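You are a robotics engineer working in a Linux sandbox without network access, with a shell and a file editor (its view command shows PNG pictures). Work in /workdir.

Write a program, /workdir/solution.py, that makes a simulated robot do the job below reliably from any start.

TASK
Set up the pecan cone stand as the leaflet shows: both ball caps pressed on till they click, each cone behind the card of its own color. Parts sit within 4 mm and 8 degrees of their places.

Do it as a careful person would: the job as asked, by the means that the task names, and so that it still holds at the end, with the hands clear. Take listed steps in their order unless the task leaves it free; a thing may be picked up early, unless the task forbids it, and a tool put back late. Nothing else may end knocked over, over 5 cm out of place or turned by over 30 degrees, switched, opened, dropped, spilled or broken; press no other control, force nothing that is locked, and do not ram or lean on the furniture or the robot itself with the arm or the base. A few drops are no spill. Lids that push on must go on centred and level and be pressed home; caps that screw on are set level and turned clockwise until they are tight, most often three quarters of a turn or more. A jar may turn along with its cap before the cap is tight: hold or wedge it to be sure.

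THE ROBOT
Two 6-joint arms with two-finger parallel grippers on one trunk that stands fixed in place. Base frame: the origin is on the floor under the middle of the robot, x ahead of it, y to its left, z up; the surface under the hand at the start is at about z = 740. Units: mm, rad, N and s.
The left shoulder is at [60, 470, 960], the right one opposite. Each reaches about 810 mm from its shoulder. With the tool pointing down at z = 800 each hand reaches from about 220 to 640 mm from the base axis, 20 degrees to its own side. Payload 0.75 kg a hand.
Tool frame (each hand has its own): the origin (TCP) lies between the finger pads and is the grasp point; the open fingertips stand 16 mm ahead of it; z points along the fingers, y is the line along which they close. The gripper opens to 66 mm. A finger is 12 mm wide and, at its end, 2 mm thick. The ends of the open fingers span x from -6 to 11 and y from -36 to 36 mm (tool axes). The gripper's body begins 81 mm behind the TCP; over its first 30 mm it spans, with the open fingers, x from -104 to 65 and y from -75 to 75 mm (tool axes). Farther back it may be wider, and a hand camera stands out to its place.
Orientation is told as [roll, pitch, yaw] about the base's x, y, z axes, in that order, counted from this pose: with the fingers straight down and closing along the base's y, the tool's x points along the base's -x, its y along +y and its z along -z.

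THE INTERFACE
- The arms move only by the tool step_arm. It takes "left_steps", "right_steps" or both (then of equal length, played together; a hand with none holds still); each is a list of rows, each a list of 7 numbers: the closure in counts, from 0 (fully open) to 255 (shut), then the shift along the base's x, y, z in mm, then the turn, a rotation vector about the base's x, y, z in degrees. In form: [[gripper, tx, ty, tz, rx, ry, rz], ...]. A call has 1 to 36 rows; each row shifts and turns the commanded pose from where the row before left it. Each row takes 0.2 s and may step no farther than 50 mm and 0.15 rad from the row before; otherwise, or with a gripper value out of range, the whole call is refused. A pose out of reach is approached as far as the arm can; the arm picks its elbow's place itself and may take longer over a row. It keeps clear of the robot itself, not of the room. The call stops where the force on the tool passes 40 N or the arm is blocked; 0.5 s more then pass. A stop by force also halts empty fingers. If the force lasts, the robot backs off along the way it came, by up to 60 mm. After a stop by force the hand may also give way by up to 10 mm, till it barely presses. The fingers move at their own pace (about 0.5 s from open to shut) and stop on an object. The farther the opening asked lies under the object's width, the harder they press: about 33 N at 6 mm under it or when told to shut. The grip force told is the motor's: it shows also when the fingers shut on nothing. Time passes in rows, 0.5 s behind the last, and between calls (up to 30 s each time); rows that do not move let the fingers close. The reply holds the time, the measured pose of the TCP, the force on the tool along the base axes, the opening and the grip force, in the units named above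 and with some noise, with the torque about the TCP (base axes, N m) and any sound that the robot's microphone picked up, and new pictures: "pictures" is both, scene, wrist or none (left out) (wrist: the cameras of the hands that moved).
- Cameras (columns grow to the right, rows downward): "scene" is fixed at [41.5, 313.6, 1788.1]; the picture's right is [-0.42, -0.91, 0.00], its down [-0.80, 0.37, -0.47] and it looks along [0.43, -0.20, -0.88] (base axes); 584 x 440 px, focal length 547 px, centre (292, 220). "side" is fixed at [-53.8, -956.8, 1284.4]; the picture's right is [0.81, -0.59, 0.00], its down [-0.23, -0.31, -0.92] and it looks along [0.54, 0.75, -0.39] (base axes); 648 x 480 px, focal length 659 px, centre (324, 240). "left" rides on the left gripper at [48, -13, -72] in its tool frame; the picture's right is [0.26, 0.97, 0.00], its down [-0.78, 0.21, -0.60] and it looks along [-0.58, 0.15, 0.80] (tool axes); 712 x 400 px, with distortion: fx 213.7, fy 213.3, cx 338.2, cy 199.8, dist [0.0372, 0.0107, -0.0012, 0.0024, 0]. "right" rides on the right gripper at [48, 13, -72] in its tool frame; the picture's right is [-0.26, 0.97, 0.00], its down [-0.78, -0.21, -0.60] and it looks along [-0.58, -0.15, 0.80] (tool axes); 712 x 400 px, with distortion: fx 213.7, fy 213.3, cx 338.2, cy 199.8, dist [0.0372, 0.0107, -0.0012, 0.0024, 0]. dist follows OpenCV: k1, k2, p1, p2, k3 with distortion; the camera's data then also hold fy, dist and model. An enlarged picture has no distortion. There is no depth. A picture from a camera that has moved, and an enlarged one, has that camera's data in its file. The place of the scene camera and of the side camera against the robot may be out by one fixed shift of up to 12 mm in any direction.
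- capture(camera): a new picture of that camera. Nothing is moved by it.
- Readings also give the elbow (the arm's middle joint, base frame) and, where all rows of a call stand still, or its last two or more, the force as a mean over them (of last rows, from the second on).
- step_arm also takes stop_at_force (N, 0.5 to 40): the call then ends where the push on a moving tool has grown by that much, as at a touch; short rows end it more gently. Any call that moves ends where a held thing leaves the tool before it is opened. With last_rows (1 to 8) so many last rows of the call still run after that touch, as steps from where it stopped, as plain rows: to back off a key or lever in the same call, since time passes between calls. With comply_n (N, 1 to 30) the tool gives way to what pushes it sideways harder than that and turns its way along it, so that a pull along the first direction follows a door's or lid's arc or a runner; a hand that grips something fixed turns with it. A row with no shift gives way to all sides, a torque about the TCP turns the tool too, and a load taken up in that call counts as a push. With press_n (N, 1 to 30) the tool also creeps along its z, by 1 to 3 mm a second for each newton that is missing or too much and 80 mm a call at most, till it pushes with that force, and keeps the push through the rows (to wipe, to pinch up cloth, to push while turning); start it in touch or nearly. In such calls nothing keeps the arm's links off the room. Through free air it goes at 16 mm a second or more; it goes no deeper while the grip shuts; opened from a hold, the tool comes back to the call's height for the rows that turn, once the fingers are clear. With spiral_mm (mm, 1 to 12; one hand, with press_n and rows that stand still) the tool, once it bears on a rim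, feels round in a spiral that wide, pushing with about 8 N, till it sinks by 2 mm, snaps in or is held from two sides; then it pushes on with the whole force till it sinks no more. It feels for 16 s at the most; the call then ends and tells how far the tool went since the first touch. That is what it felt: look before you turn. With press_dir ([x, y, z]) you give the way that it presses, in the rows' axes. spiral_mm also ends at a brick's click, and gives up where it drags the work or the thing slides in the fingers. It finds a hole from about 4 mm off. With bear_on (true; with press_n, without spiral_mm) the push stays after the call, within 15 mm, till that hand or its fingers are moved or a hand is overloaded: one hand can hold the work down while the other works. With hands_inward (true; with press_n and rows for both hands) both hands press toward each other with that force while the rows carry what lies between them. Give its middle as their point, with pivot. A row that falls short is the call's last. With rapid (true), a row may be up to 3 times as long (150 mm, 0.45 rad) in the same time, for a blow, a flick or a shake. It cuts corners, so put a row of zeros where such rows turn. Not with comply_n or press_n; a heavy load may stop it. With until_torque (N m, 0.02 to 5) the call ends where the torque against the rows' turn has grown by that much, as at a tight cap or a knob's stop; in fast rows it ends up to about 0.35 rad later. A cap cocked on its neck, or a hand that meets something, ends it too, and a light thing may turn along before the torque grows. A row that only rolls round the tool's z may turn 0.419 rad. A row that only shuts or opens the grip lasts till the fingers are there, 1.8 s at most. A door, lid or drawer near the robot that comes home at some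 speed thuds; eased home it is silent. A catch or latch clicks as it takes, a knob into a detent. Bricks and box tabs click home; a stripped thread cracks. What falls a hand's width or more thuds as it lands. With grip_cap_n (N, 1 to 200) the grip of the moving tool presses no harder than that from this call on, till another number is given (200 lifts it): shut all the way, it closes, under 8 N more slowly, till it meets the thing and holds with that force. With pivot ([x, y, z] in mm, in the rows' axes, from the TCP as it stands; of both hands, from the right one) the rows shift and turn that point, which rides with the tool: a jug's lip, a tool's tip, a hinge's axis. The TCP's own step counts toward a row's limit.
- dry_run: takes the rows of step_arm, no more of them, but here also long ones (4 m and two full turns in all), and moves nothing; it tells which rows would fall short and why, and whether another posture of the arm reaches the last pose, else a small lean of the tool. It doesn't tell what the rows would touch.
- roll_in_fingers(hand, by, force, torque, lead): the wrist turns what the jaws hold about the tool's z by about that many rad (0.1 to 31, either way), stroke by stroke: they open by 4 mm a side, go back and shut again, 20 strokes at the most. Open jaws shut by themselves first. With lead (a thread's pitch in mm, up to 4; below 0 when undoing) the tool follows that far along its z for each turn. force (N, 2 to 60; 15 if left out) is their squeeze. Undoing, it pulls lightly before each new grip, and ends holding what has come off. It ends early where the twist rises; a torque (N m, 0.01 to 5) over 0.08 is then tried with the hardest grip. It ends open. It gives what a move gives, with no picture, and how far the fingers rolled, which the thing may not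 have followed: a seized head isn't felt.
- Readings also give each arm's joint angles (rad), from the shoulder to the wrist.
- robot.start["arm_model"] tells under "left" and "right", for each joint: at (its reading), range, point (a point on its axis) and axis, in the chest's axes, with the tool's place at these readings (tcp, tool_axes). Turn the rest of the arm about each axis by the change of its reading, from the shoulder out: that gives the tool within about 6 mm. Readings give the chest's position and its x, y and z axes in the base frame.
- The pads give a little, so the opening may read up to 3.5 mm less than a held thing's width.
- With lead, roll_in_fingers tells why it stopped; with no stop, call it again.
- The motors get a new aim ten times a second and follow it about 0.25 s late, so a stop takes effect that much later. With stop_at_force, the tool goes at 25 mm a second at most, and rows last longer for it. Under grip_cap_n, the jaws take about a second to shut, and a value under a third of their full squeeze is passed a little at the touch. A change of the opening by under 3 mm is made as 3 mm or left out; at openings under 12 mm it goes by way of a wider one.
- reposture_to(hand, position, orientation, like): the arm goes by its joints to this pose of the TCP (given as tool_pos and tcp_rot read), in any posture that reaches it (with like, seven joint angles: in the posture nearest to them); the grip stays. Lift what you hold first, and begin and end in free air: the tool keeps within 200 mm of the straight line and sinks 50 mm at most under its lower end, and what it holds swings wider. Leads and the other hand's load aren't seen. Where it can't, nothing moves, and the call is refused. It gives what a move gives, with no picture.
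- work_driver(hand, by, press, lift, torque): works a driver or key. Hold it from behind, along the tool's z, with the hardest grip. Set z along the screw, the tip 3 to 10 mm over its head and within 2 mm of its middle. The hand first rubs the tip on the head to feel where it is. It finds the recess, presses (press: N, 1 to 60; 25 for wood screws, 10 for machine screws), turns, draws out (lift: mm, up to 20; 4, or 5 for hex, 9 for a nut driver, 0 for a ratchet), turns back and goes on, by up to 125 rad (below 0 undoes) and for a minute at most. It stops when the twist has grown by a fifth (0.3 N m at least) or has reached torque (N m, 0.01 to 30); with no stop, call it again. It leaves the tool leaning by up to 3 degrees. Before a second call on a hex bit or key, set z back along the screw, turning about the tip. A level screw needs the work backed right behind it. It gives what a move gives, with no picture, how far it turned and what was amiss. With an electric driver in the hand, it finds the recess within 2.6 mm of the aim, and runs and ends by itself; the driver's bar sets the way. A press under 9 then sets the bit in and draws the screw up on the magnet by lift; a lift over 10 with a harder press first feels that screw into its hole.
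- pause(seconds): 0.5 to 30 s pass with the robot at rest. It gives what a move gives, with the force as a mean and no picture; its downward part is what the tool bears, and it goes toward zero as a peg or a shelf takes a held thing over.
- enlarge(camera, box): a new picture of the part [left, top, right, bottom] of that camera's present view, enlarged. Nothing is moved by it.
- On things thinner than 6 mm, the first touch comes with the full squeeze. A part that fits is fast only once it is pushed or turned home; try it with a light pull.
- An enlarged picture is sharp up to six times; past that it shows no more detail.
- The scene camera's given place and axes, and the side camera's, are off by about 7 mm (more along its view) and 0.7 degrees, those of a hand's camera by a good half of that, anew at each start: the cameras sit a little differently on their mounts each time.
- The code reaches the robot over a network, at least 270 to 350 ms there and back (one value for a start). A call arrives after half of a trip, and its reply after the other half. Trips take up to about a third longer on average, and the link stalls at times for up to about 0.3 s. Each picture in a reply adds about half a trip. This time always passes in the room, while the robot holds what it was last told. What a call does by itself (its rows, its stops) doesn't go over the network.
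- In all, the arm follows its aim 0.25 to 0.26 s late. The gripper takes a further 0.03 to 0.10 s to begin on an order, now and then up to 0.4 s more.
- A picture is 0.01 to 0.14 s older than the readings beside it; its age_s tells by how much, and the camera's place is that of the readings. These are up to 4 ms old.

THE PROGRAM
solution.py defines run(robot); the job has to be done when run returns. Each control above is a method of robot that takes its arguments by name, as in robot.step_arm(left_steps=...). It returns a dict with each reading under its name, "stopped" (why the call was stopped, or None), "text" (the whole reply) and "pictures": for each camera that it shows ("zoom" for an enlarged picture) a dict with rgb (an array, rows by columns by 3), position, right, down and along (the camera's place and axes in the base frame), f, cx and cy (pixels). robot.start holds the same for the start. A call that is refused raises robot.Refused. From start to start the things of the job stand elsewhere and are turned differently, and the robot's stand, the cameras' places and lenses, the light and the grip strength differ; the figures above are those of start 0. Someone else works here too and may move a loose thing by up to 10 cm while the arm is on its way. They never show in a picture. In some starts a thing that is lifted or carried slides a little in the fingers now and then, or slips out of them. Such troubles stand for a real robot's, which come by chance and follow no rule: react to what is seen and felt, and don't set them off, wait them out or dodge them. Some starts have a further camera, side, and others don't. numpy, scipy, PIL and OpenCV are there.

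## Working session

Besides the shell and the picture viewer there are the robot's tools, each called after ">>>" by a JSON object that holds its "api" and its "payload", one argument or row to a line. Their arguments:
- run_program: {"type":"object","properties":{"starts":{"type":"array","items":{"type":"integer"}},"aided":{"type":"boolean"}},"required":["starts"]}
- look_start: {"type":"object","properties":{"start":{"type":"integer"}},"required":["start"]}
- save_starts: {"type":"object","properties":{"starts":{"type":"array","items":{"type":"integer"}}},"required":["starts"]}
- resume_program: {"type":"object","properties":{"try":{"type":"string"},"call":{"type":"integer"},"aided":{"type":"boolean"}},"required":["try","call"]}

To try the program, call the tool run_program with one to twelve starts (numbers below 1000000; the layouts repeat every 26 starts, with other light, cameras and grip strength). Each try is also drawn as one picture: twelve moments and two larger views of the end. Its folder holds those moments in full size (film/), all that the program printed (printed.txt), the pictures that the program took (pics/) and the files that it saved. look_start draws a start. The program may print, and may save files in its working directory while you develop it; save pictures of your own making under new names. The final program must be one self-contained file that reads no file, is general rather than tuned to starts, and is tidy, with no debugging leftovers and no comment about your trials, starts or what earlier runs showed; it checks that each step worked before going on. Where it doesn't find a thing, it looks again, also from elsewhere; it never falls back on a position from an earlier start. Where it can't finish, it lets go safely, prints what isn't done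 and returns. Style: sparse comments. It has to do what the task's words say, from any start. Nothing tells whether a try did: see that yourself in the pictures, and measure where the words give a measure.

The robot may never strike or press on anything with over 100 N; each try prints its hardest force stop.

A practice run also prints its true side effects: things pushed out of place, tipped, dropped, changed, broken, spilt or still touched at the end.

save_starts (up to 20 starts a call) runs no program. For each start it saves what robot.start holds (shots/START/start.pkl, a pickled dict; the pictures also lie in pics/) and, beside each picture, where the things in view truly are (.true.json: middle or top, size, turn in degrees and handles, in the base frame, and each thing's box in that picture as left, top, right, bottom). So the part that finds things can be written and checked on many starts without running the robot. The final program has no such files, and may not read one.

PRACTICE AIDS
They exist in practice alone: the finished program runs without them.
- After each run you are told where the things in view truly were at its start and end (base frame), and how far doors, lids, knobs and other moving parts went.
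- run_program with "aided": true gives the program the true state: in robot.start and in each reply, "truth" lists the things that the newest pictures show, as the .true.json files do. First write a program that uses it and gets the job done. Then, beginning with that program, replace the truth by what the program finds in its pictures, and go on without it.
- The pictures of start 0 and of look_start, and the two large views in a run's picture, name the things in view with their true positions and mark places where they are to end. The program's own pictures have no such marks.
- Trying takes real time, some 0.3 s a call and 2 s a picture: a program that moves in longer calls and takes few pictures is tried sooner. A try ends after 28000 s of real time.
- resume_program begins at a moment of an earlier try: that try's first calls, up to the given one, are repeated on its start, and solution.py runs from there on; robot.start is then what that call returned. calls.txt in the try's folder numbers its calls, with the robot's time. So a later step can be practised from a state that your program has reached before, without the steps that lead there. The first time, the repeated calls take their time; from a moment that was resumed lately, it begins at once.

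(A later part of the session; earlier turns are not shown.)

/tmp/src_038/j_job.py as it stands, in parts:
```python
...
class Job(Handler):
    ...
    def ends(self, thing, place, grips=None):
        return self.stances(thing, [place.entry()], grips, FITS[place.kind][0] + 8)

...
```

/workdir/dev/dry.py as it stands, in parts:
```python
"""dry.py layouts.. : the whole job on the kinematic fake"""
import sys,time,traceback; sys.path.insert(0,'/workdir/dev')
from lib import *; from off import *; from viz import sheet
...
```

>>> {"api": "run_program", "payload": {
  "starts": [154,155,157,158,159,160,161,162,164,166,168,171]
}}

```text
start 154: the program ran to its end; ended at 2090 s after 997 calls; force stops 0; side effects: none; picture: runs/038_start154/film.png
truly, at the start (base frame, mm): stand base middle [497.0, 51.0, 748.0], turned -88.0 degrees; end board middle [428.0, -138.0, 812.0], turned -89.0 degrees; cone shelf middle [239.0, 12.0, 745.0], turned -91.0 degrees; sign post middle [471.0, -238.0, 788.0], turned -89.0 degrees; end board middle [428.0, -188.0, 812.0], turned -89.0 degrees; cone shelf middle [356.0, 37.0, 745.0], turned -90.0 degrees; sign post middle [387.0, -239.0, 788.0], turned -89.0 degrees; sign board middle [607.0, -223.0, 762.0], turned -79.0 degrees; red pecan cone middle [355.0, 255.0, 753.0], turned -90.0 degrees; red pecan cone middle [515.0, 331.0, 753.0], turned -90.0 degrees; red flavor card middle [434.0, -302.0, 766.0], turned -89.0 degrees; green pecan cone middle [355.0, 331.0, 753.0], turned -90.0 degrees; green pecan cone middle [515.0, 407.0, 753.0], turned -90.0 degrees; green flavor card middle [482.0, -302.0, 766.0], turned -89.0 degrees; blue pecan cone middle [355.0, 407.0, 753.0], turned -90.0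 degrees; blue pecan cone middle [515.0, 255.0, 753.0], turned -90.0 degrees
truly, at the end (base frame, mm): stand base middle [376.0, 56.0, 748.0], turned -30.0 degrees; end board middle [480.0, 12.0, 812.0], turned -30.0 degrees; cone shelf middle [364.0, 37.0, 833.0], turned -30.0 degrees; sign post middle [498.0, 44.0, 908.0], turned -150.0 degrees; end board middle [286.0, 124.0, 812.0], turned -30.0 degrees; cone shelf middle [400.0, 100.0, 861.0], turned 150.0 degrees; sign post middle [304.0, 156.0, 908.0], turned -90.0 degrees; sign board middle [400.0, 100.0, 959.0], turned -30.0 degrees; red pecan cone middle [341.0, 134.0, 854.0], turned 81.0 degrees; red pecan cone middle [305.0, 72.0, 826.0], turned -103.0 degrees; red flavor card middle [281.0, 29.0, 766.0], turned -30.0 degrees; green pecan cone middle [400.0, 100.0, 854.0], turned -55.0 degrees; green pecan cone middle [364.0, 37.0, 825.0], turned -75.0 degrees; green flavor card middle [340.0, -6.0, 766.0], turned -30.0 degrees; blue pecan cone middle [459.0, 66.0, 854.0], turned 174.0 degrees; blue pecan cone middle [423.0, 3.0, 826.0], turned -92.0 degrees
the cap isn't to be seen where it should be; looking again
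the cap isn't to be seen where it should be; looking again
the cap isn't to be seen where it should be; looking again
the red cone slipped out of the left hand; looking again
the stand is set up

start 155: the program ran to its end; ended at 1803 s after 875 calls; force stops 0; side effects: none; picture: runs/038_start155/film.png
truly, at the start (base frame, mm): stand base middle [555.0, 61.0, 748.0], turned -95.0 degrees; end board middle [580.0, -211.0, 812.0], turned -121.0 degrees; cone shelf middle [318.0, 2.0, 745.0], turned -89.0 degrees; sign post middle [564.0, -319.0, 788.0], turned -121.0 degrees; end board middle [554.0, -254.0, 812.0], turned -121.0 degrees; cone shelf middle [398.0, 70.0, 745.0], turned -91.0 degrees; sign post middle [492.0, -275.0, 788.0], turned -121.0 degrees; sign board middle [694.0, -106.0, 762.0], turned -179.0 degrees; red pecan cone middle [405.0, 255.0, 753.0], turned -90.0 degrees; red pecan cone middle [565.0, 331.0, 753.0], turned -90.0 degrees; red flavor card middle [499.0, -354.0, 766.0], turned -121.0 degrees; green pecan cone middle [405.0, 331.0, 753.0], turned -90.0 degrees; green pecan cone middle [565.0, 407.0, 753.0], turned -90.0 degrees; green flavor card middle [540.0, -379.0, 766.0], turned -121.0 degrees; blue pecan cone middle [405.0, 407.0, 753.0], turned -90.0 degrees; blue pecan cone middle [565.0, 255.0, 753.0], turned -90.0 degrees
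truly, at the end (base frame, mm): stand base middle [402.0, 11.0, 748.0], turned -27.0 degrees; end board middle [308.0, 75.0, 812.0], turned -27.0 degrees; cone shelf middle [391.0, -9.0, 833.0], turned -27.0 degrees; sign post middle [524.0, 5.0, 908.0], turned -161.0 degrees; end board middle [508.0, -28.0, 812.0], turned -27.0 degrees; cone shelf middle [425.0, 55.0, 861.0], turned -27.0 degrees; sign post middle [325.0, 107.0, 908.0], turned -102.0 degrees; sign board middle [423.0, 55.0, 959.0], turned -27.0 degrees; red pecan cone middle [364.0, 87.0, 854.0], turned -97.0 degrees; red pecan cone middle [330.0, 22.0, 826.0], turned -98.0 degrees; red flavor card middle [308.0, -22.0, 766.0], turned -27.0 degrees; green pecan cone middle [425.0, 55.0, 853.0], turned -96.0 degrees; green pecan cone middle [391.0, -9.0, 826.0], turned -88.0 degrees; green flavor card middle [369.0, -53.0, 766.0], turned -27.0 degrees; blue pecan cone middle [485.0, 24.0, 854.0], turned -98.0 degrees; blue pecan cone middle [451.0, -39.0, 826.0], turned -87.0 degrees
the shelf isn't where it was; looking again
the sign isn't where it was; looking again
the stand is set up

start 157: the program ran to its end; ended at 1754 s after 858 calls; force stops 0; side effects: none; picture: runs/038_start157/film.png
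truly, at the start (base frame, mm): stand base middle [558.0, 71.0, 748.0], turned -90.0 degrees; end board middle [506.0, -129.0, 812.0], turned -90.0 degrees; cone shelf middle [290.0, 131.0, 745.0], turned -91.0 degrees; sign post middle [548.0, -229.0, 788.0], turned -90.0 degrees; end board middle [506.0, -179.0, 812.0], turned -90.0 degrees; cone shelf middle [400.0, 61.0, 745.0], turned -88.0 degrees; sign post middle [464.0, -230.0, 788.0], turned -90.0 degrees; sign board middle [754.0, -259.0, 762.0], turned -35.0 degrees; red pecan cone middle [405.0, 255.0, 753.0], turned -90.0 degrees; red pecan cone middle [565.0, 331.0, 753.0], turned -90.0 degrees; red flavor card middle [510.0, -293.0, 766.0], turned -90.0 degrees; green pecan cone middle [405.0, 331.0, 753.0], turned -90.0 degrees; green pecan cone middle [565.0, 407.0, 753.0], turned -90.0 degrees; green flavor card middle [558.0, -293.0, 766.0], turned -90.0 degrees; blue pecan cone middle [405.0, 407.0, 753.0], turned -90.0 degrees; blue pecan cone middle [565.0, 255.0, 753.0], turned -90.0 degrees
truly, at the end (base frame, mm): stand base middle [395.0, 56.0, 748.0], turned -21.0 degrees; end board middle [505.0, 30.0, 812.0], turned -21.0 degrees; cone shelf middle [413.0, 103.0, 861.0], turned -20.0 degrees; sign post middle [518.0, 63.0, 908.0], turned -113.0 degrees; end board middle [295.0, 109.0, 812.0], turned -21.0 degrees; cone shelf middle [387.0, 37.0, 833.0], turned -21.0 degrees; sign post middle [308.0, 143.0, 908.0], turned -86.0 degrees; sign board middle [413.0, 104.0, 959.0], turned 159.0 degrees; red pecan cone middle [349.0, 127.0, 853.0], turned -65.0 degrees; red pecan cone middle [324.0, 61.0, 826.0], turned -93.0 degrees; red flavor card middle [305.0, 11.0, 766.0], turned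 -21.0 degrees; green pecan cone middle [413.0, 103.0, 854.0], turned -46.0 degrees; green pecan cone middle [387.0, 37.0, 825.0], turned -66.0 degrees; green flavor card middle [370.0, -13.0, 766.0], turned -21.0 degrees; blue pecan cone middle [477.0, 80.0, 854.0], turned -176.0 degrees; blue pecan cone middle [451.0, 13.0, 826.0], turned -83.0 degrees
the board slipped out of the right hand; looking again
the stand is set up

start 158: the program ran to its end; ended at 1676 s after 814 calls; force stops 0; side effects: none; picture: runs/038_start158/film.png
truly, at the start (base frame, mm): stand base middle [540.0, 7.0, 748.0], turned -91.0 degrees; end board middle [462.0, -173.0, 812.0], turned -88.0 degrees; cone shelf middle [301.0, 77.0, 745.0], turned -82.0 degrees; sign post middle [507.0, -271.0, 788.0], turned -88.0 degrees; end board middle [463.0, -223.0, 812.0], turned -88.0 degrees; cone shelf middle [402.0, 55.0, 745.0], turned -88.0 degrees; sign post middle [423.0, -274.0, 788.0], turned -88.0 degrees; sign board middle [735.0, -232.0, 762.0], turned -14.0 degrees; red pecan cone middle [405.0, 255.0, 753.0], turned -90.0 degrees; red pecan cone middle [565.0, 331.0, 753.0], turned -90.0 degrees; red flavor card middle [471.0, -337.0, 766.0], turned -88.0 degrees; green pecan cone middle [405.0, 331.0, 753.0], turned -90.0 degrees; green pecan cone middle [565.0, 407.0, 753.0], turned -90.0 degrees; green flavor card middle [519.0, -335.0, 766.0], turned -88.0 degrees; blue pecan cone middle [405.0, 407.0, 753.0], turned -90.0 degrees; blue pecan cone middle [565.0, 255.0, 753.0], turned -90.0 degrees
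truly, at the end (base frame, mm): stand base middle [420.0, 19.0, 748.0], turned -30.0 degrees; end board middle [523.0, -26.0, 812.0], turned -31.0 degrees; cone shelf middle [444.0, 62.0, 861.0], turned -30.0 degrees; sign post middle [542.0, 5.0, 908.0], turned -151.0 degrees; end board middle [330.0, 88.0, 812.0], turned -30.0 degrees; cone shelf middle [407.0, 0.0, 833.0], turned -30.0 degrees; sign post middle [348.0, 119.0, 908.0], turned -120.0 degrees; sign board middle [445.0, 61.0, 959.0], turned 150.0 degrees; red pecan cone middle [385.0, 96.0, 853.0], turned -75.0 degrees; red pecan cone middle [349.0, 35.0, 826.0], turned -101.0 degrees; red flavor card middle [323.0, -10.0, 766.0], turned -30.0 degrees; green pecan cone middle [444.0, 62.0, 854.0], turned 174.0 degrees; green pecan cone middle [407.0, 0.0, 825.0], turned -75.0 degrees; green flavor card middle [382.0, -44.0, 766.0], turned -30.0 degrees; blue pecan cone middle [503.0, 27.0, 854.0], turned 173.0 degrees; blue pecan cone middle [466.0, -34.0, 826.0], turned -92.0 degrees
the shelf isn't where it was; looking again
the stand is set up

start 159: the program ran to its end; ended at 1701 s after 765 calls; force stops 0; side effects: none; picture: runs/038_start159/film.png
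truly, at the start (base frame, mm): stand base middle [582.0, -6.0, 748.0], turned -179.0 degrees; end board middle [470.0, -158.0, 812.0], turned -95.0 degrees; cone shelf middle [309.0, 26.0, 745.0], turned -85.0 degrees; sign post middle [502.0, -262.0, 788.0], turned -95.0 degrees; end board middle [465.0, -208.0, 812.0], turned -95.0 degrees; cone shelf middle [397.0, 28.0, 745.0], turned -88.0 degrees; sign post middle [419.0, -254.0, 788.0], turned -95.0 degrees; sign board middle [698.0, -206.0, 762.0], turned -168.0 degrees; red pecan cone middle [405.0, 255.0, 753.0], turned -90.0 degrees; red pecan cone middle [565.0, 331.0, 753.0], turned -90.0 degrees; red flavor card middle [459.0, -322.0, 766.0], turned -95.0 degrees; green pecan cone middle [405.0, 331.0, 753.0], turned -90.0 degrees; green pecan cone middle [565.0, 407.0, 753.0], turned -90.0 degrees; green flavor card middle [506.0, -327.0, 766.0], turned -95.0 degrees; blue pecan cone middle [405.0, 407.0, 753.0], turned -90.0 degrees; blue pecan cone middle [565.0, 255.0, 753.0], turned -90.0 degrees
truly, at the end (base frame, mm): stand base middle [407.0, 41.0, 748.0], turned -38.0 degrees; end board middle [504.0, -17.0, 812.0], turned -39.0 degrees; cone shelf middle [438.0, 80.0, 861.0], turned -38.0 degrees; sign post middle [526.0, 11.0, 908.0], turned -158.0 degrees; end board middle [328.0, 122.0, 812.0], turned -38.0 degrees; cone shelf middle [393.0, 25.0, 833.0], turned -38.0 degrees; sign post middle [350.0, 150.0, 908.0], turned -113.0 degrees; sign board middle [439.0, 81.0, 959.0], turned -38.0 degrees; red pecan cone middle [385.0, 123.0, 853.0], turned -173.0 degrees; red pecan cone middle [340.0, 67.0, 826.0], turned -110.0 degrees; red flavor card middle [309.0, 28.0, 766.0],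 turned -38.0 degrees; green pecan cone middle [438.0, 80.0, 853.0], turned 142.0 degrees; green pecan cone middle [393.0, 25.0, 825.0], turned -83.0 degrees; green flavor card middle [362.0, -15.0, 766.0], turned -38.0 degrees; blue pecan cone middle [491.0, 38.0, 853.0], turned -173.0 degrees; blue pecan cone middle [447.0, -17.0, 825.0], turned -83.0 degrees
the cap isn't to be seen where it should be; looking again
the green cone slipped out of the left hand; looking again
the stand is set up

start 160: the program ran to its end; ended at 1841 s after 902 calls; force stops 0; side effects: none; picture: runs/038_start160/film.png
truly, at the start (base frame, mm): stand base middle [618.0, 105.0, 748.0], turned 82.0 degrees; end board middle [525.0, -98.0, 812.0], turned -90.0 degrees; cone shelf middle [357.0, 64.0, 745.0], turned -91.0 degrees; sign post middle [567.0, -198.0, 788.0], turned -90.0 degrees; end board middle [525.0, -148.0, 812.0], turned -90.0 degrees; cone shelf middle [447.0, 73.0, 745.0], turned -92.0 degrees; sign post middle [483.0, -198.0, 788.0], turned -90.0 degrees; sign board middle [741.0, -195.0, 762.0], turned 68.0 degrees; red pecan cone middle [455.0, 305.0, 753.0], turned -90.0 degrees; red pecan cone middle [615.0, 381.0, 753.0], turned -90.0 degrees; red flavor card middle [529.0, -262.0, 766.0], turned -90.0 degrees; green pecan cone middle [455.0, 381.0, 753.0], turned -90.0 degrees; green pecan cone middle [615.0, 457.0, 753.0], turned -90.0 degrees; green flavor card middle [577.0, -262.0, 766.0], turned -90.0 degrees; blue pecan cone middle [455.0, 457.0, 753.0], turned -90.0 degrees; blue pecan cone middle [615.0, 305.0, 753.0], turned -90.0 degrees
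truly, at the end (base frame, mm): stand base middle [428.0, 63.0, 748.0], turned -8.0 degrees; end board middle [540.0, 62.0, 812.0], turned -8.0 degrees; cone shelf middle [434.0, 112.0, 861.0], turned -8.0 degrees; sign post middle [545.0, 97.0, 908.0], turned -9.0 degrees; end board middle [318.0, 92.0, 812.0], turned -8.0 degrees; cone shelf middle [424.0, 41.0, 833.0], turned -7.0 degrees; sign post middle [323.0, 127.0, 908.0], turned -113.0 degrees; sign board middle [433.0, 112.0, 959.0], turned 172.0 degrees; red pecan cone middle [367.0, 121.0, 853.0], turned -53.0 degrees; red pecan cone middle [357.0, 50.0, 826.0], turned -79.0 degrees; red flavor card middle [350.0, -1.0, 766.0], turned -8.0 degrees; green pecan cone middle [434.0, 112.0, 853.0], turned -53.0 degrees; green pecan cone middle [424.0, 41.0, 825.0], turned -74.0 degrees; green flavor card middle [417.0, -8.0, 766.0], turned -8.0 degrees; blue pecan cone middle [502.0, 103.0, 853.0], turned -76.0 degrees; blue pecan cone middle [492.0, 32.0, 826.0], turned -72.0 degrees
out of the left arm's reach; looking again
the cap isn't where it was; looking again
the stand is set up

start 161: the program ran to its end; ended at 1710 s after 844 calls; force stops 0; side effects: none; picture: runs/038_start161/film.png
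truly, at the start (base frame, mm): stand base middle [545.0, 52.0, 748.0], turned 82.0 degrees; end board middle [504.0, -163.0, 812.0], turned -100.0 degrees; cone shelf middle [304.0, 50.0, 745.0], turned -93.0 degrees; sign post middle [529.0, -268.0, 788.0], turned -100.0 degrees; end board middle [496.0, -212.0, 812.0], turned -100.0 degrees; cone shelf middle [393.0, 65.0, 745.0], turned -88.0 degrees; sign post middle [446.0, -255.0, 788.0], turned -100.0 degrees; sign board middle [667.0, -295.0, 762.0], turned -83.0 degrees; red pecan cone middle [405.0, 255.0, 753.0], turned -90.0 degrees; red pecan cone middle [565.0, 331.0, 753.0], turned -90.0 degrees; red flavor card middle [481.0, -325.0, 766.0], turned -100.0 degrees; green pecan cone middle [405.0, 331.0, 753.0], turned -90.0 degrees; green pecan cone middle [565.0, 407.0, 753.0], turned -90.0 degrees; green flavor card middle [528.0, -333.0, 766.0], turned -100.0 degrees; blue pecan cone middle [405.0, 407.0, 753.0], turned -90.0 degrees; blue pecan cone middle [565.0, 255.0, 753.0], turned -90.0 degrees
truly, at the end (base frame, mm): stand base middle [380.0, -6.0, 748.0], turned -7.0 degrees; end board middle [493.0, -6.0, 812.0], turned -7.0 degrees; cone shelf middle [386.0, 43.0, 861.0], turned -7.0 degrees; sign post middle [497.0, 29.0, 908.0], turned -158.0 degrees; end board middle [270.0, 21.0, 812.0], turned -7.0 degrees; cone shelf middle [377.0, -28.0, 833.0], turned -7.0 degrees; sign post middle [275.0, 57.0, 908.0], turned -113.0 degrees; sign board middle [386.0, 43.0, 959.0], turned -7.0 degrees; red pecan cone middle [319.0, 51.0, 854.0], turned -117.0 degrees; red pecan cone middle [310.0, -20.0, 825.0], turned -74.0 degrees; red flavor card middle [303.0, -71.0, 766.0], turned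 -7.0 degrees; green pecan cone middle [386.0, 43.0, 853.0], turned -76.0 degrees; green pecan cone middle [377.0, -28.0, 826.0], turned -70.0 degrees; green flavor card middle [371.0, -80.0, 766.0], turned -7.0 degrees; blue pecan cone middle [454.0, 34.0, 853.0], turned -75.0 degrees; blue pecan cone middle [445.0, -36.0, 826.0], turned -78.0 degrees
the stand is set up

start 162: the program ran to its end; ended at 1999 s after 941 calls; force stops 0; side effects: none; picture: runs/038_start162/film.png
truly, at the start (base frame, mm): stand base middle [572.0, 95.0, 748.0], turned -92.0 degrees; end board middle [476.0, -117.0, 812.0], turned -90.0 degrees; cone shelf middle [298.0, 84.0, 745.0], turned -88.0 degrees; sign post middle [517.0, -217.0, 788.0], turned -90.0 degrees; end board middle [476.0, -167.0, 812.0], turned -90.0 degrees; cone shelf middle [403.0, 88.0, 745.0], turned -100.0 degrees; sign post middle [433.0, -216.0, 788.0], turned -90.0 degrees; sign board middle [596.0, -265.0, 762.0], turned 88.0 degrees; red pecan cone middle [405.0, 305.0, 753.0], turned -90.0 degrees; red pecan cone middle [565.0, 381.0, 753.0], turned -90.0 degrees; red flavor card middle [479.0, -281.0, 766.0], turned -90.0 degrees; green pecan cone middle [405.0, 381.0, 753.0], turned -90.0 degrees; green pecan cone middle [565.0, 457.0, 753.0], turned -90.0 degrees; green flavor card middle [527.0, -281.0, 766.0], turned -90.0 degrees; blue pecan cone middle [405.0, 457.0, 753.0], turned -90.0 degrees; blue pecan cone middle [565.0, 305.0, 753.0], turned -90.0 degrees
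truly, at the end (base frame, mm): stand base middle [392.0, 52.0, 748.0], turned -12.0 degrees; end board middle [504.0, 43.0, 812.0], turned -13.0 degrees; cone shelf middle [402.0, 102.0, 861.0], turned 167.0 degrees; sign post middle [512.0, 78.0, 908.0], turned -148.0 degrees; end board middle [285.0, 91.0, 812.0], turned -12.0 degrees; cone shelf middle [387.0, 32.0, 833.0], turned -12.0 degrees; sign post middle [293.0, 126.0, 908.0], turned -118.0 degrees; sign board middle [402.0, 101.0, 959.0], turned 168.0 degrees; red pecan cone middle [336.0, 117.0, 853.0], turned -58.0 degrees; red pecan cone middle [320.0, 45.0, 826.0], turned -84.0 degrees; red flavor card middle [309.0, -5.0, 766.0], turned 168.0 degrees; green pecan cone middle [402.0, 102.0, 854.0], turned -36.0 degrees; green pecan cone middle [387.0, 31.0, 826.0], turned -76.0 degrees; green flavor card middle [376.0, -20.0, 766.0], turned -12.0 degrees; blue pecan cone middle [469.0, 87.0, 853.0], turned -80.0 degrees; blue pecan cone middle [453.0, 17.0, 826.0], turned -76.0 degrees
the red card slipped out of the right hand; looking again
the left arm was stopped; looking again
the stand is set up

start 164: the program ran to its end; ended at 1728 s after 798 calls; force stops 0; side effects: none; picture: runs/038_start164/film.png
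truly, at the start (base frame, mm): stand base middle [546.0, 67.0, 748.0], turned -86.0 degrees; end board middle [484.0, -196.0, 812.0], turned -89.0 degrees; cone shelf middle [301.0, 37.0, 745.0], turned -92.0 degrees; sign post middle [528.0, -295.0, 788.0], turned -89.0 degrees; end board middle [485.0, -246.0, 812.0], turned -89.0 degrees; cone shelf middle [399.0, -2.0, 745.0], turned -86.0 degrees; sign post middle [444.0, -297.0, 788.0], turned -89.0 degrees; sign board middle [625.0, -231.0, 762.0], turned -107.0 degrees; red pecan cone middle [405.0, 255.0, 753.0], turned -90.0 degrees; red pecan cone middle [565.0, 331.0, 753.0], turned -90.0 degrees; red flavor card middle [492.0, -360.0, 766.0], turned -89.0 degrees; green pecan cone middle [405.0, 331.0, 753.0], turned -90.0 degrees; green pecan cone middle [565.0, 407.0, 753.0], turned -90.0 degrees; green flavor card middle [540.0, -359.0, 766.0], turned -89.0 degrees; blue pecan cone middle [405.0, 407.0, 753.0], turned -90.0 degrees; blue pecan cone middle [565.0, 255.0, 753.0], turned -90.0 degrees
truly, at the end (base frame, mm): stand base middle [397.0, -5.0, 748.0], turned -26.0 degrees; end board middle [504.0, -42.0, 812.0], turned -27.0 degrees; cone shelf middle [420.0, 39.0, 861.0], turned -26.0 degrees; sign post middle [520.0, -10.0, 908.0], turned -131.0 degrees; end board middle [303.0, 57.0, 812.0], turned -27.0 degrees; cone shelf middle [387.0, -24.0, 833.0], turned -26.0 degrees; sign post middle [319.0, 89.0, 908.0], turned -116.0 degrees; sign board middle [419.0, 39.0, 959.0], turned -26.0 degrees; red pecan cone middle [359.0, 69.0, 853.0], turned -71.0 degrees; red pecan cone middle [326.0, 6.0, 826.0], turned -96.0 degrees; red flavor card middle [304.0, -39.0, 766.0], turned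 -26.0 degrees; green pecan cone middle [420.0, 39.0, 853.0], turned -94.0 degrees; green pecan cone middle [386.0, -24.0, 825.0], turned -93.0 degrees; green flavor card middle [365.0, -70.0, 766.0], turned -26.0 degrees; blue pecan cone middle [481.0, 9.0, 853.0], turned 177.0 degrees; blue pecan cone middle [448.0, -54.0, 826.0], turned -91.0 degrees
the stand is set up

start 166: the program ran to its end; ended at 1819 s after 864 calls; force stops 0; side effects: none; picture: runs/038_start166/film.png
truly, at the start (base frame, mm): stand base middle [569.0, 64.0, 748.0], turned -95.0 degrees; end board middle [475.0, -148.0, 812.0], turned -90.0 degrees; cone shelf middle [313.0, 33.0, 745.0], turned -90.0 degrees; sign post middle [517.0, -248.0, 788.0], turned -90.0 degrees; end board middle [475.0, -198.0, 812.0], turned -90.0 degrees; cone shelf middle [420.0, 36.0, 745.0], turned -88.0 degrees; sign post middle [433.0, -248.0, 788.0], turned -90.0 degrees; sign board middle [675.0, -232.0, 762.0], turned -43.0 degrees; red pecan cone middle [405.0, 255.0, 753.0], turned -90.0 degrees; red pecan cone middle [565.0, 331.0, 753.0], turned -90.0 degrees; red flavor card middle [479.0, -312.0, 766.0], turned -90.0 degrees; green pecan cone middle [405.0, 331.0, 753.0], turned -90.0 degrees; green pecan cone middle [565.0, 407.0, 753.0], turned -90.0 degrees; green flavor card middle [527.0, -312.0, 766.0], turned -90.0 degrees; blue pecan cone middle [405.0, 407.0, 753.0], turned -90.0 degrees; blue pecan cone middle [565.0, 255.0, 753.0], turned -90.0 degrees
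truly, at the end (base frame, mm): stand base middle [388.0, 15.0, 748.0], turned -15.0 degrees; end board middle [499.0, -2.0, 812.0], turned -15.0 degrees; cone shelf middle [401.0, 62.0, 861.0], turned -15.0 degrees; sign post middle [508.0, 33.0, 908.0], turned -136.0 degrees; end board middle [283.0, 58.0, 812.0], turned -15.0 degrees; cone shelf middle [381.0, -6.0, 833.0], turned -15.0 degrees; sign post middle [293.0, 92.0, 908.0], turned -121.0 degrees; sign board middle [400.0, 62.0, 959.0], turned 165.0 degrees; red pecan cone middle [335.0, 80.0, 854.0], turned -86.0 degrees; red pecan cone middle [316.0, 12.0, 826.0], turned -89.0 degrees; red flavor card middle [303.0, -36.0, 766.0], turned -15.0 degrees; green pecan cone middle [401.0, 62.0, 854.0], turned -85.0 degrees; green pecan cone middle [380.0, -6.0, 826.0], turned -82.0 degrees; green flavor card middle [368.0, -54.0, 766.0], turned -15.0 degrees; blue pecan cone middle [467.0, 44.0, 854.0], turned -171.0 degrees; blue pecan cone middle [447.0, -24.0, 826.0], turned -80.0 degrees
the shelf isn't where it was; looking again
the stand is set up

start 168: the program ran to its end; ended at 1742 s after 772 calls; force stops 0; side effects: none; picture: runs/038_start168/film.png
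truly, at the start (base frame, mm): stand base middle [530.0, 69.0, 748.0], turned -93.0 degrees; end board middle [425.0, -132.0, 812.0], turned -86.0 degrees; cone shelf middle [245.0, -21.0, 745.0], turned -89.0 degrees; sign post middle [475.0, -229.0, 788.0], turned -86.0 degrees; end board middle [429.0, -182.0, 812.0], turned -86.0 degrees; cone shelf middle [345.0, 66.0, 745.0], turned -97.0 degrees; sign post middle [391.0, -235.0, 788.0], turned -86.0 degrees; sign board middle [663.0, -242.0, 762.0], turned 100.0 degrees; red pecan cone middle [355.0, 255.0, 753.0], turned -90.0 degrees; red pecan cone middle [515.0, 331.0, 753.0], turned -90.0 degrees; red flavor card middle [442.0, -295.0, 766.0], turned -86.0 degrees; green pecan cone middle [355.0, 331.0, 753.0], turned -90.0 degrees; green pecan cone middle [515.0, 407.0, 753.0], turned -90.0 degrees; green flavor card middle [489.0, -292.0, 766.0], turned -86.0 degrees; blue pecan cone middle [355.0, 407.0, 753.0], turned -90.0 degrees; blue pecan cone middle [515.0, 255.0, 753.0], turned -90.0 degrees
truly, at the end (base frame, mm): stand base middle [355.0, 56.0, 748.0], turned -23.0 degrees; end board middle [464.0, 26.0, 812.0], turned -23.0 degrees; cone shelf middle [346.0, 36.0, 833.0], turned -23.0 degrees; sign post middle [478.0, 59.0, 908.0], turned -143.0 degrees; end board middle [257.0, 112.0, 812.0], turned -23.0 degrees; cone shelf middle [374.0, 101.0, 861.0], turned 157.0 degrees; sign post middle [270.0, 145.0, 908.0], turned -113.0 degrees; sign board middle [373.0, 101.0, 959.0], turned 157.0 degrees; red pecan cone middle [311.0, 128.0, 854.0], turned -87.0 degrees; red pecan cone middle [283.0, 62.0, 826.0], turned -96.0 degrees; red flavor card middle [264.0, 16.0, 766.0], turned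 -23.0 degrees; green pecan cone middle [374.0, 102.0, 854.0], turned -48.0 degrees; green pecan cone middle [346.0, 36.0, 826.0], turned -88.0 degrees; green flavor card middle [327.0, -10.0, 766.0], turned -23.0 degrees; blue pecan cone middle [437.0, 76.0, 854.0], turned -176.0 degrees; blue pecan cone middle [409.0, 10.0, 826.0], turned -85.0 degrees
the stand is set up

start 171: the program ran to its end; ended at 1854 s after 866 calls; force stops 0; side effects: none; picture: runs/038_start171/film.png
truly, at the start (base frame, mm): stand base middle [552.0, 61.0, 748.0], turned 93.0 degrees; end board middle [467.0, -171.0, 812.0], turned -93.0 degrees; cone shelf middle [295.0, 24.0, 745.0], turned -85.0 degrees; sign post middle [504.0, -273.0, 788.0], turned -93.0 degrees; end board middle [465.0, -221.0, 812.0], turned -93.0 degrees; cone shelf middle [402.0, 51.0, 745.0], turned -97.0 degrees; sign post middle [421.0, -269.0, 788.0], turned -93.0 degrees; sign board middle [665.0, -214.0, 762.0], turned -42.0 degrees; red pecan cone middle [405.0, 255.0, 753.0], turned -90.0 degrees; red pecan cone middle [565.0, 331.0, 753.0], turned -90.0 degrees; red flavor card middle [463.0, -335.0, 766.0], turned -93.0 degrees; green pecan cone middle [405.0, 331.0, 753.0], turned -90.0 degrees; green pecan cone middle [565.0, 407.0, 753.0], turned -90.0 degrees; green flavor card middle [511.0, -337.0, 766.0], turned -93.0 degrees; blue pecan cone middle [405.0, 407.0, 753.0], turned -90.0 degrees; blue pecan cone middle [565.0, 255.0, 753.0], turned -90.0 degrees
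truly, at the end (base frame, mm): stand base middle [397.0, 40.0, 748.0], turned -13.0 degrees; end board middle [509.0, 29.0, 812.0], turned -13.0 degrees; cone shelf middle [408.0, 89.0, 861.0], turned -13.0 degrees; sign post middle [517.0, 64.0, 908.0], turned -149.0 degrees; end board middle [291.0, 80.0, 812.0], turned -13.0 degrees; cone shelf middle [391.0, 20.0, 833.0], turned -13.0 degrees; sign post middle [299.0, 115.0, 908.0], turned -133.0 degrees; sign board middle [408.0, 89.0, 959.0], turned 167.0 degrees; red pecan cone middle [342.0, 104.0, 853.0], turned -58.0 degrees; red pecan cone middle [325.0, 35.0, 826.0], turned -86.0 degrees; red flavor card middle [315.0, -14.0, 766.0], turned -13.0 degrees; green pecan cone middle [408.0, 89.0, 853.0], turned -58.0 degrees; green pecan cone middle [391.0, 19.0, 826.0], turned -78.0 degrees; green flavor card middle [381.0, -29.0, 766.0], turned -13.0 degrees; blue pecan cone middle [474.0, 74.0, 854.0], turned -83.0 degrees; blue pecan cone middle [457.0, 5.0, 826.0], turned -76.0 degrees
the stand is set up
```

```bash
cd /workdir; ls runs/038_start162 | head -20; for r in runs/038*; do echo $r $(tail -1 $r/dev.txt | cut -c1-40) $(grep CHECKPOINT $r/dev.txt | tail -1); done; grep -v descend runs/038_start162/dev.txt | awk '/grasp .* red card/{f=1} f{print}' | cut -c1-250 | head -90
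```

```text
calls.txt
cfg.py
ck
dev.txt
film
film.png
log.pkl
looks
pics
printed.txt
solution.py
runs/038_start154 [997] END rss 262 [997] CHECKPOINT inspect wall 2465s
runs/038_start155 [875] END rss 279 [875] CHECKPOINT inspect wall 2190s
runs/038_start157 [858] END rss 282 [858] CHECKPOINT inspect wall 2183s
runs/038_start158 [814] END rss 270 [814] CHECKPOINT inspect wall 2094s
runs/038_start159 [765] END rss 258 [765] CHECKPOINT inspect wall 1976s
runs/038_start160 [902] END rss 288 [902] CHECKPOINT inspect wall 2320s
runs/038_start161 [844] END rss 278 [844] CHECKPOINT inspect wall 2082s
runs/038_start162 [941] END rss 278 [941] CHECKPOINT inspect wall 2405s
runs/038_start164 [798] END rss 266 [798] CHECKPOINT inspect wall 2102s
runs/038_start166 [864] END rss 273 [864] CHECKPOINT inspect wall 2179s
runs/038_start168 [772] END rss 251 [772] CHECKPOINT inspect wall 2080s
runs/038_start171 [866] END rss 268 [866] CHECKPOINT inspect wall 2267s
[797] grasp right red card at [ 480. -275.  746.] lean 20
[798] set_fingers 14 -> 13.8
[801] look98 right0.65 red card 0.72 d[1.7 0.3 0. ] [0.  0.  0.2] rb[ 0.9  1.4 -0.9]0.35 0.6s
[803] review []
[807] move miss [ 0.2 -0.3 -0.4] [-0.1  0.1 -0.4] z 797.6 F [1.2, 1.9, 3.9]
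[808] set_fingers 0 -> 0.7
[809] move miss [ 0.   0.1 -0.6] [ 0.2 -0.1  0.3] z 809.9 F [4.5, 2.5, -5.0]
[810] move miss [0.  0.4 0.2] [0.  0.2 0.2] z 824.7 F [1.1, 0.5, -5.9]
[810] put_up right red card
[811] !! stopped in row 10 (right hand): the held thing left the tool; the commanded pose is now the measured one ['stopped in row 10 (right hand): the held thing left the tool; the commanded pose is now the measured one']
[811] TROUBLE the red card slipped out of the right hand
[811] recover ...
[812] set_fingers 8.0 -> 8.0
[827] set_fingers 66.0 -> 65.6
[830] look99 right0.75  rb[ 1.1 -0.7 -0.9]0.30 1.0s
[830] review []
[830] recover lost []
[830] CHECKPOINT recover wall 2151s
[830] grasp right red card at [ 370. -164.  741.] lean 10
[831] set_fingers 66 -> 65.6
[834] look100 right0.82 red card 0.77 d[-0.8  0.1  0. ] [ 0. -0. -0.] rb[ 0.5 -0.9  0.4]0.32 0.8s
[836] review []
[840] move miss [ 0.4  0.8 -1. ] [ 0.2 -0.1 -0.2] z 757.4 F [0.6, 1.5, 3.8]
[841] set_fingers 0 -> 55.4
[842] move miss [0.8 1.3 1.5] [ 0.3  0.1 -0.1] z 768.0 F [2.2, 2.9, -6.5]
[843] move miss [1.  1.6 1.3] [0.2 0.  0.1] z 781.7 F [2.7, 1.9, -6.1]
[846] set_fingers 14 -> 14.1
[850] look101 left0.90,right0.81 red card 0.88 d[ 0.5 -0.6 -0.4] [ 0.   0.  -0.2] lb[ 0.7  0.1 -0.3]0.04 rb[-0.  -0.1 -0.7]0.14 0.5s
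[853] move miss [-1.1 -0.4  1.5] [-0.4 -0.4 -0.1] z 1047.5 F [-3.6, 11.1, -2.7]
[854] !! stopped in row 2 (right hand): the held thing left the tool; the commanded pose is now the measured one ['stopped in row 2 (right hand): the held thing left the tool; the commanded pose is now the measured one']
[854] TROUBLE the left arm was stopped
[854] recover ...
[855] !! None ['heard: thud']
[855] set_fingers 8.7 -> 9.2
[859] TROUBLE the red card slipped out of the right hand
[861] set_fingers 8.0 -> 8.0
[866] set_fingers 66.0 -> 65.6
[869] look102 right0.00  rb[0. 0. 0.]0.00 0.1s
[870] set_fingers 66.0 -> 65.6
[873] look103 right0.87  rb[0.2 1.1 0.5]0.36 0.4s
[874] set_fingers 66.0 -> 65.6
[877] look104 right0.94  rb[ 0.8  2.6 -1.2]0.37 0.4s
[878] set_fingers 66.0 -> 65.6
[881] look105 right0.88  rb[-0.4 -0.3 -1. ]0.16 0.9s
[881] review []
[881] recover lost []
[881] CHECKPOINT recover wall 2260s
[881] grasp right red card at [279. -77. 741.] lean 0
[882] set_fingers 66 -> 65.6
[885] look106 right0.80 red card 0.80 d[-0.3  0.9  0. ] [0. 0. 0.] rb[ 0.1 -0.2 -0.2]0.02 0.1s
[887] review []
[890] move miss [1.3 1.5 0. ] [ 0.6 -0.2  0.4] z 755.2 F [-5.5, -9.9, 8.0]
[891] set_fingers 0 -> 55.6
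[892] move miss [-0.1 -0.5  0.2] [0.1 0.  0.1] z 768.0 F [1.3, 1.7, -5.4]
[893] move miss [-0.1  0.6 -0.5] [ 0.  -0.   0.1] z 783.6 F [1.6, 2.1, -6.2]
[897] set_fingers 14 -> 14.3
[901] look107 left0.91,right0.82 red card 0.85 d[-1.6  0.6  0.8] [0.3 0.3 0.1] lb[ 0.6  0.  -0.1]0.13 rb[-0.6 -0.2 -0.6]0.20 0.5s
[903] move miss [ 0.2 -0.2 -2.3] [ 0.2 -0.1  0.3] z 1049.3 F [-3.8, 9.4, -2.1]
[904] set_fingers 0 -> 0.7
[905] set_fingers 66 -> 65.6
[906] move miss [ 1.  -0.   0.8] [-0.3 -0.2  0.2] z 1075.1 F [-0.8, 0.5, -4.7]
[908] put_up left red card
[913] look108 left0.74,scene0.90,side0.80 red card 0.96 d[ 0.1 -0.3  1.1] [ 0.1 -0.4  0.2] | base 0.78 d[-0.4 -0.1  0. ] [ 0.  -0.  -0.1] lb[ 0.6 -0.6 -1. ]0.46 2.4s
[917] look109 left0.70,scene0.91,side0.82 red card 0.98 d[-0.3  0.4 -0.1] [-0.   0.1  0.3] | base 0.78 d[0.  0.3 0. ] [-0.   0.   0.1] lb[ 0.6 -0.3 -1. ]0.48 1.9s
[921] move miss [ 0.3 -0.9  0.5] [-0.1 -0.1 -0.2] z 800.7 F [-0.5, 1.6, 3.6]
[922] move miss [ 0.9  1.8 -2. ] [-0.1  0.1 -0.1] z 800.2 F [3.9, -12.2, -0.2]
[925] look110 left0.69,scene0.89,side0.81 red card 0.96 d[ 0.4 -0.1  0.5] [ 0.1 -0.2 -0.3] | base 0.78 d[0.2 0.2 0. ] [-0.  0.  0.] lb[ 0.3 -0.  -1.1]0.49 1.8s
[925] holds True red card off [-0.9 -4.1  4.8] tilt 13.2
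[926] set_fingers 14 -> 13.6
[927] move miss [ 0.3 -2.2  1.4] [-0.5 -0.1  0.3] z 822.6 F [0.1, -1.3, -6.1]
[930] look111 left0.75,scene0.90,side0.79 red card 0.93 d[-0.6  0.6  0.7] [ 6.5 -1.4 -0.1] lb[ 0.4 -0.2 -0.9]0.39 1.1s
[930] holds True red card off [-0.6 -1.9  0.5] tilt 6.7
[930] CHECKPOINT red card wall 2386s
[941] look112 right0.80,scene0.89,side0.86,scene0.89,side0.88 base 0.89 d[ 0.2 -0.5  0. ] [-0. -0. -0.] rb[-1.  -0.4 -0.6]0.30 1.2s
[941] holds True right end board off [ 0.5  0.  -0.1] tilt 0.2
[941] holds True left end board off [-0.4  0.1  0. ] tilt 0.3
[941] holds True front shelf off [-0.3  0.4  0.4] tilt 0.1
[941] holds True back shelf off [-0.2  0.3  0.5] tilt 0.1
[941] holds True left ball cap off [0.  0.1 0.6] tilt 0.1
[941] holds True right ball cap off [-0.2  0.3  0.7] tilt 0.1
[941] holds True blue back cone off [ 0.3 -0.1 -1. ] tilt 0.3
[941] holds True green back cone off [ 0.2  0.2 -0.8] tilt 1.1
[941] holds True red back cone off [-0.  -0.2 -1.1] tilt 0.2
[941] holds True left sign post off [0.6 0.3 0.3] tilt 0.2
[941] holds True right sign post off [-0.3  0.3  0.3] tilt 0.2
[941] holds True sign off [-0.7 -0.5  0.4] tilt 1.1
[941] holds True blue front cone off [-0.2 -0.5 -0.4] tilt 0.2
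[941] holds True green front cone off [-0.2 -0.4 -0.6] tilt 0.4
[941] holds True red front cone off [-0.4 -0.6 -0.4] tilt 0.9
[941] holds True blue card off [0.3 0.3 0.6] tilt 1.4
```

View /workdir/runs/038_start162/film.png

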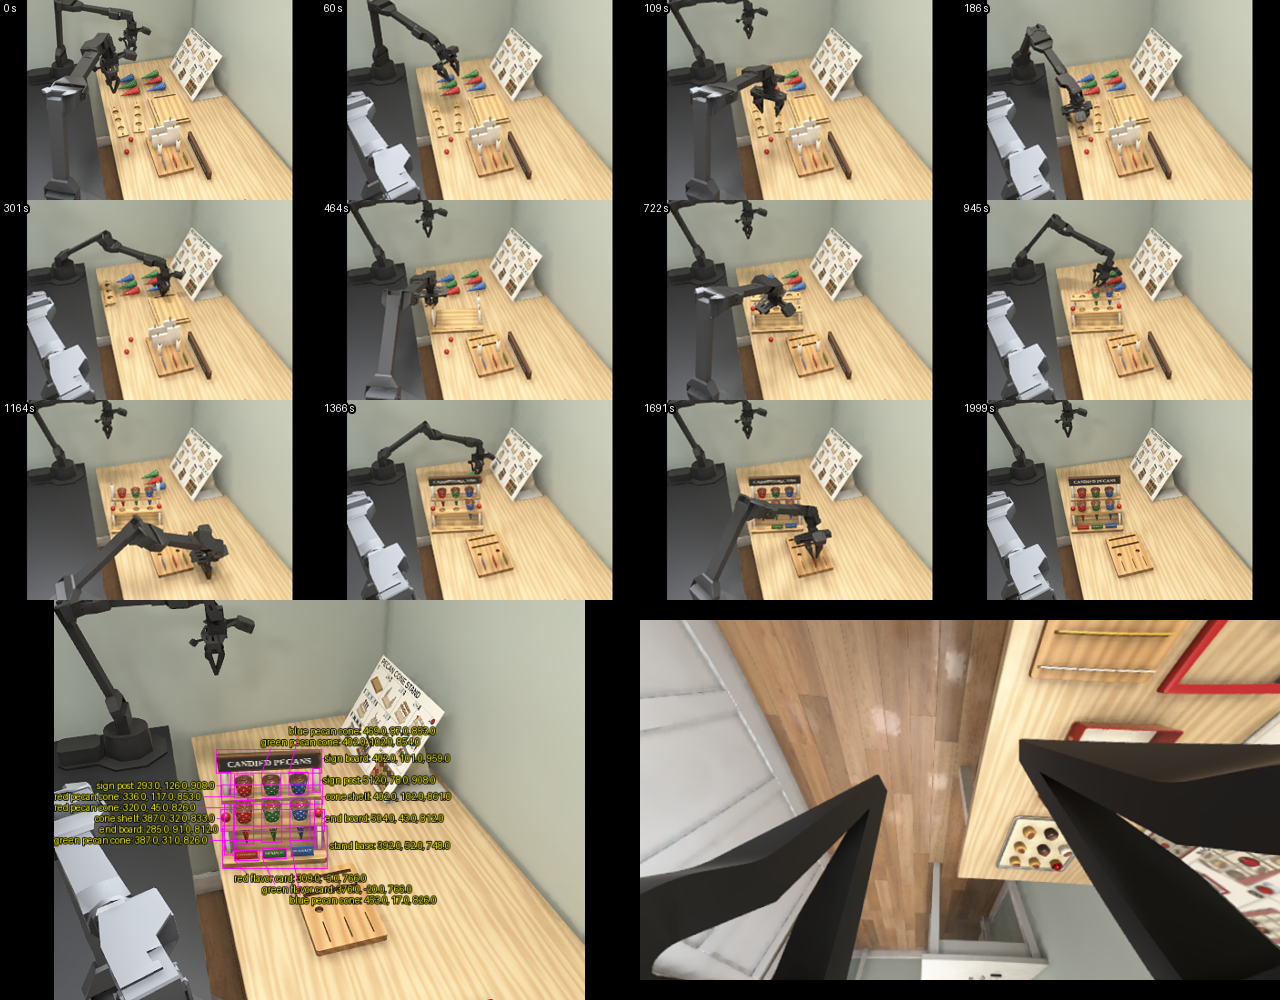

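```bash
cd /workdir && cat > dev/ends.py <<'EOF'
"""ends.py run-prefix : the inspection pictures of the hand's camera"""
import sys,glob,pickle; sys.path.insert(0,'/workdir/dev')
import cv2,numpy as np,re,os
from viz import sheet
ims=[]
for d in sorted(glob.glob(f'/workdir/runs/{sys.argv[1]}_*')):
    fs=sorted(glob.glob(d+'/pics/*.png'),key=lambda f:int(re.match(r'\d+',os.path.basename(f))[0]))
    fs=[f for f in fs[-6:] if cv2.imread(f).shape[1]==712]
    im=cv2.imread(fs[-1])[:,130:580].copy(); cv2.putText(im,d.split('start')[-1],(5,390),0,1,(255,255,255),2); ims.append(im)
rows=[np.hstack([cv2.resize(i,(450,398)) for i in (ims+[0*ims[0]]*3)[k:k+4]]) for k in range(0,len(ims),4)]
cv2.imwrite('/tmp/ends.png',np.vstack(rows))
EOF
ls runs/038_start162/pics | tail -8; python3 dev/ends.py 038
```

```text
989_zoom.json
989_zoom.png
992_zoom.json
992_zoom.png
993_zoom.json
993_zoom.png
994_zoom.json
994_zoom.png
```

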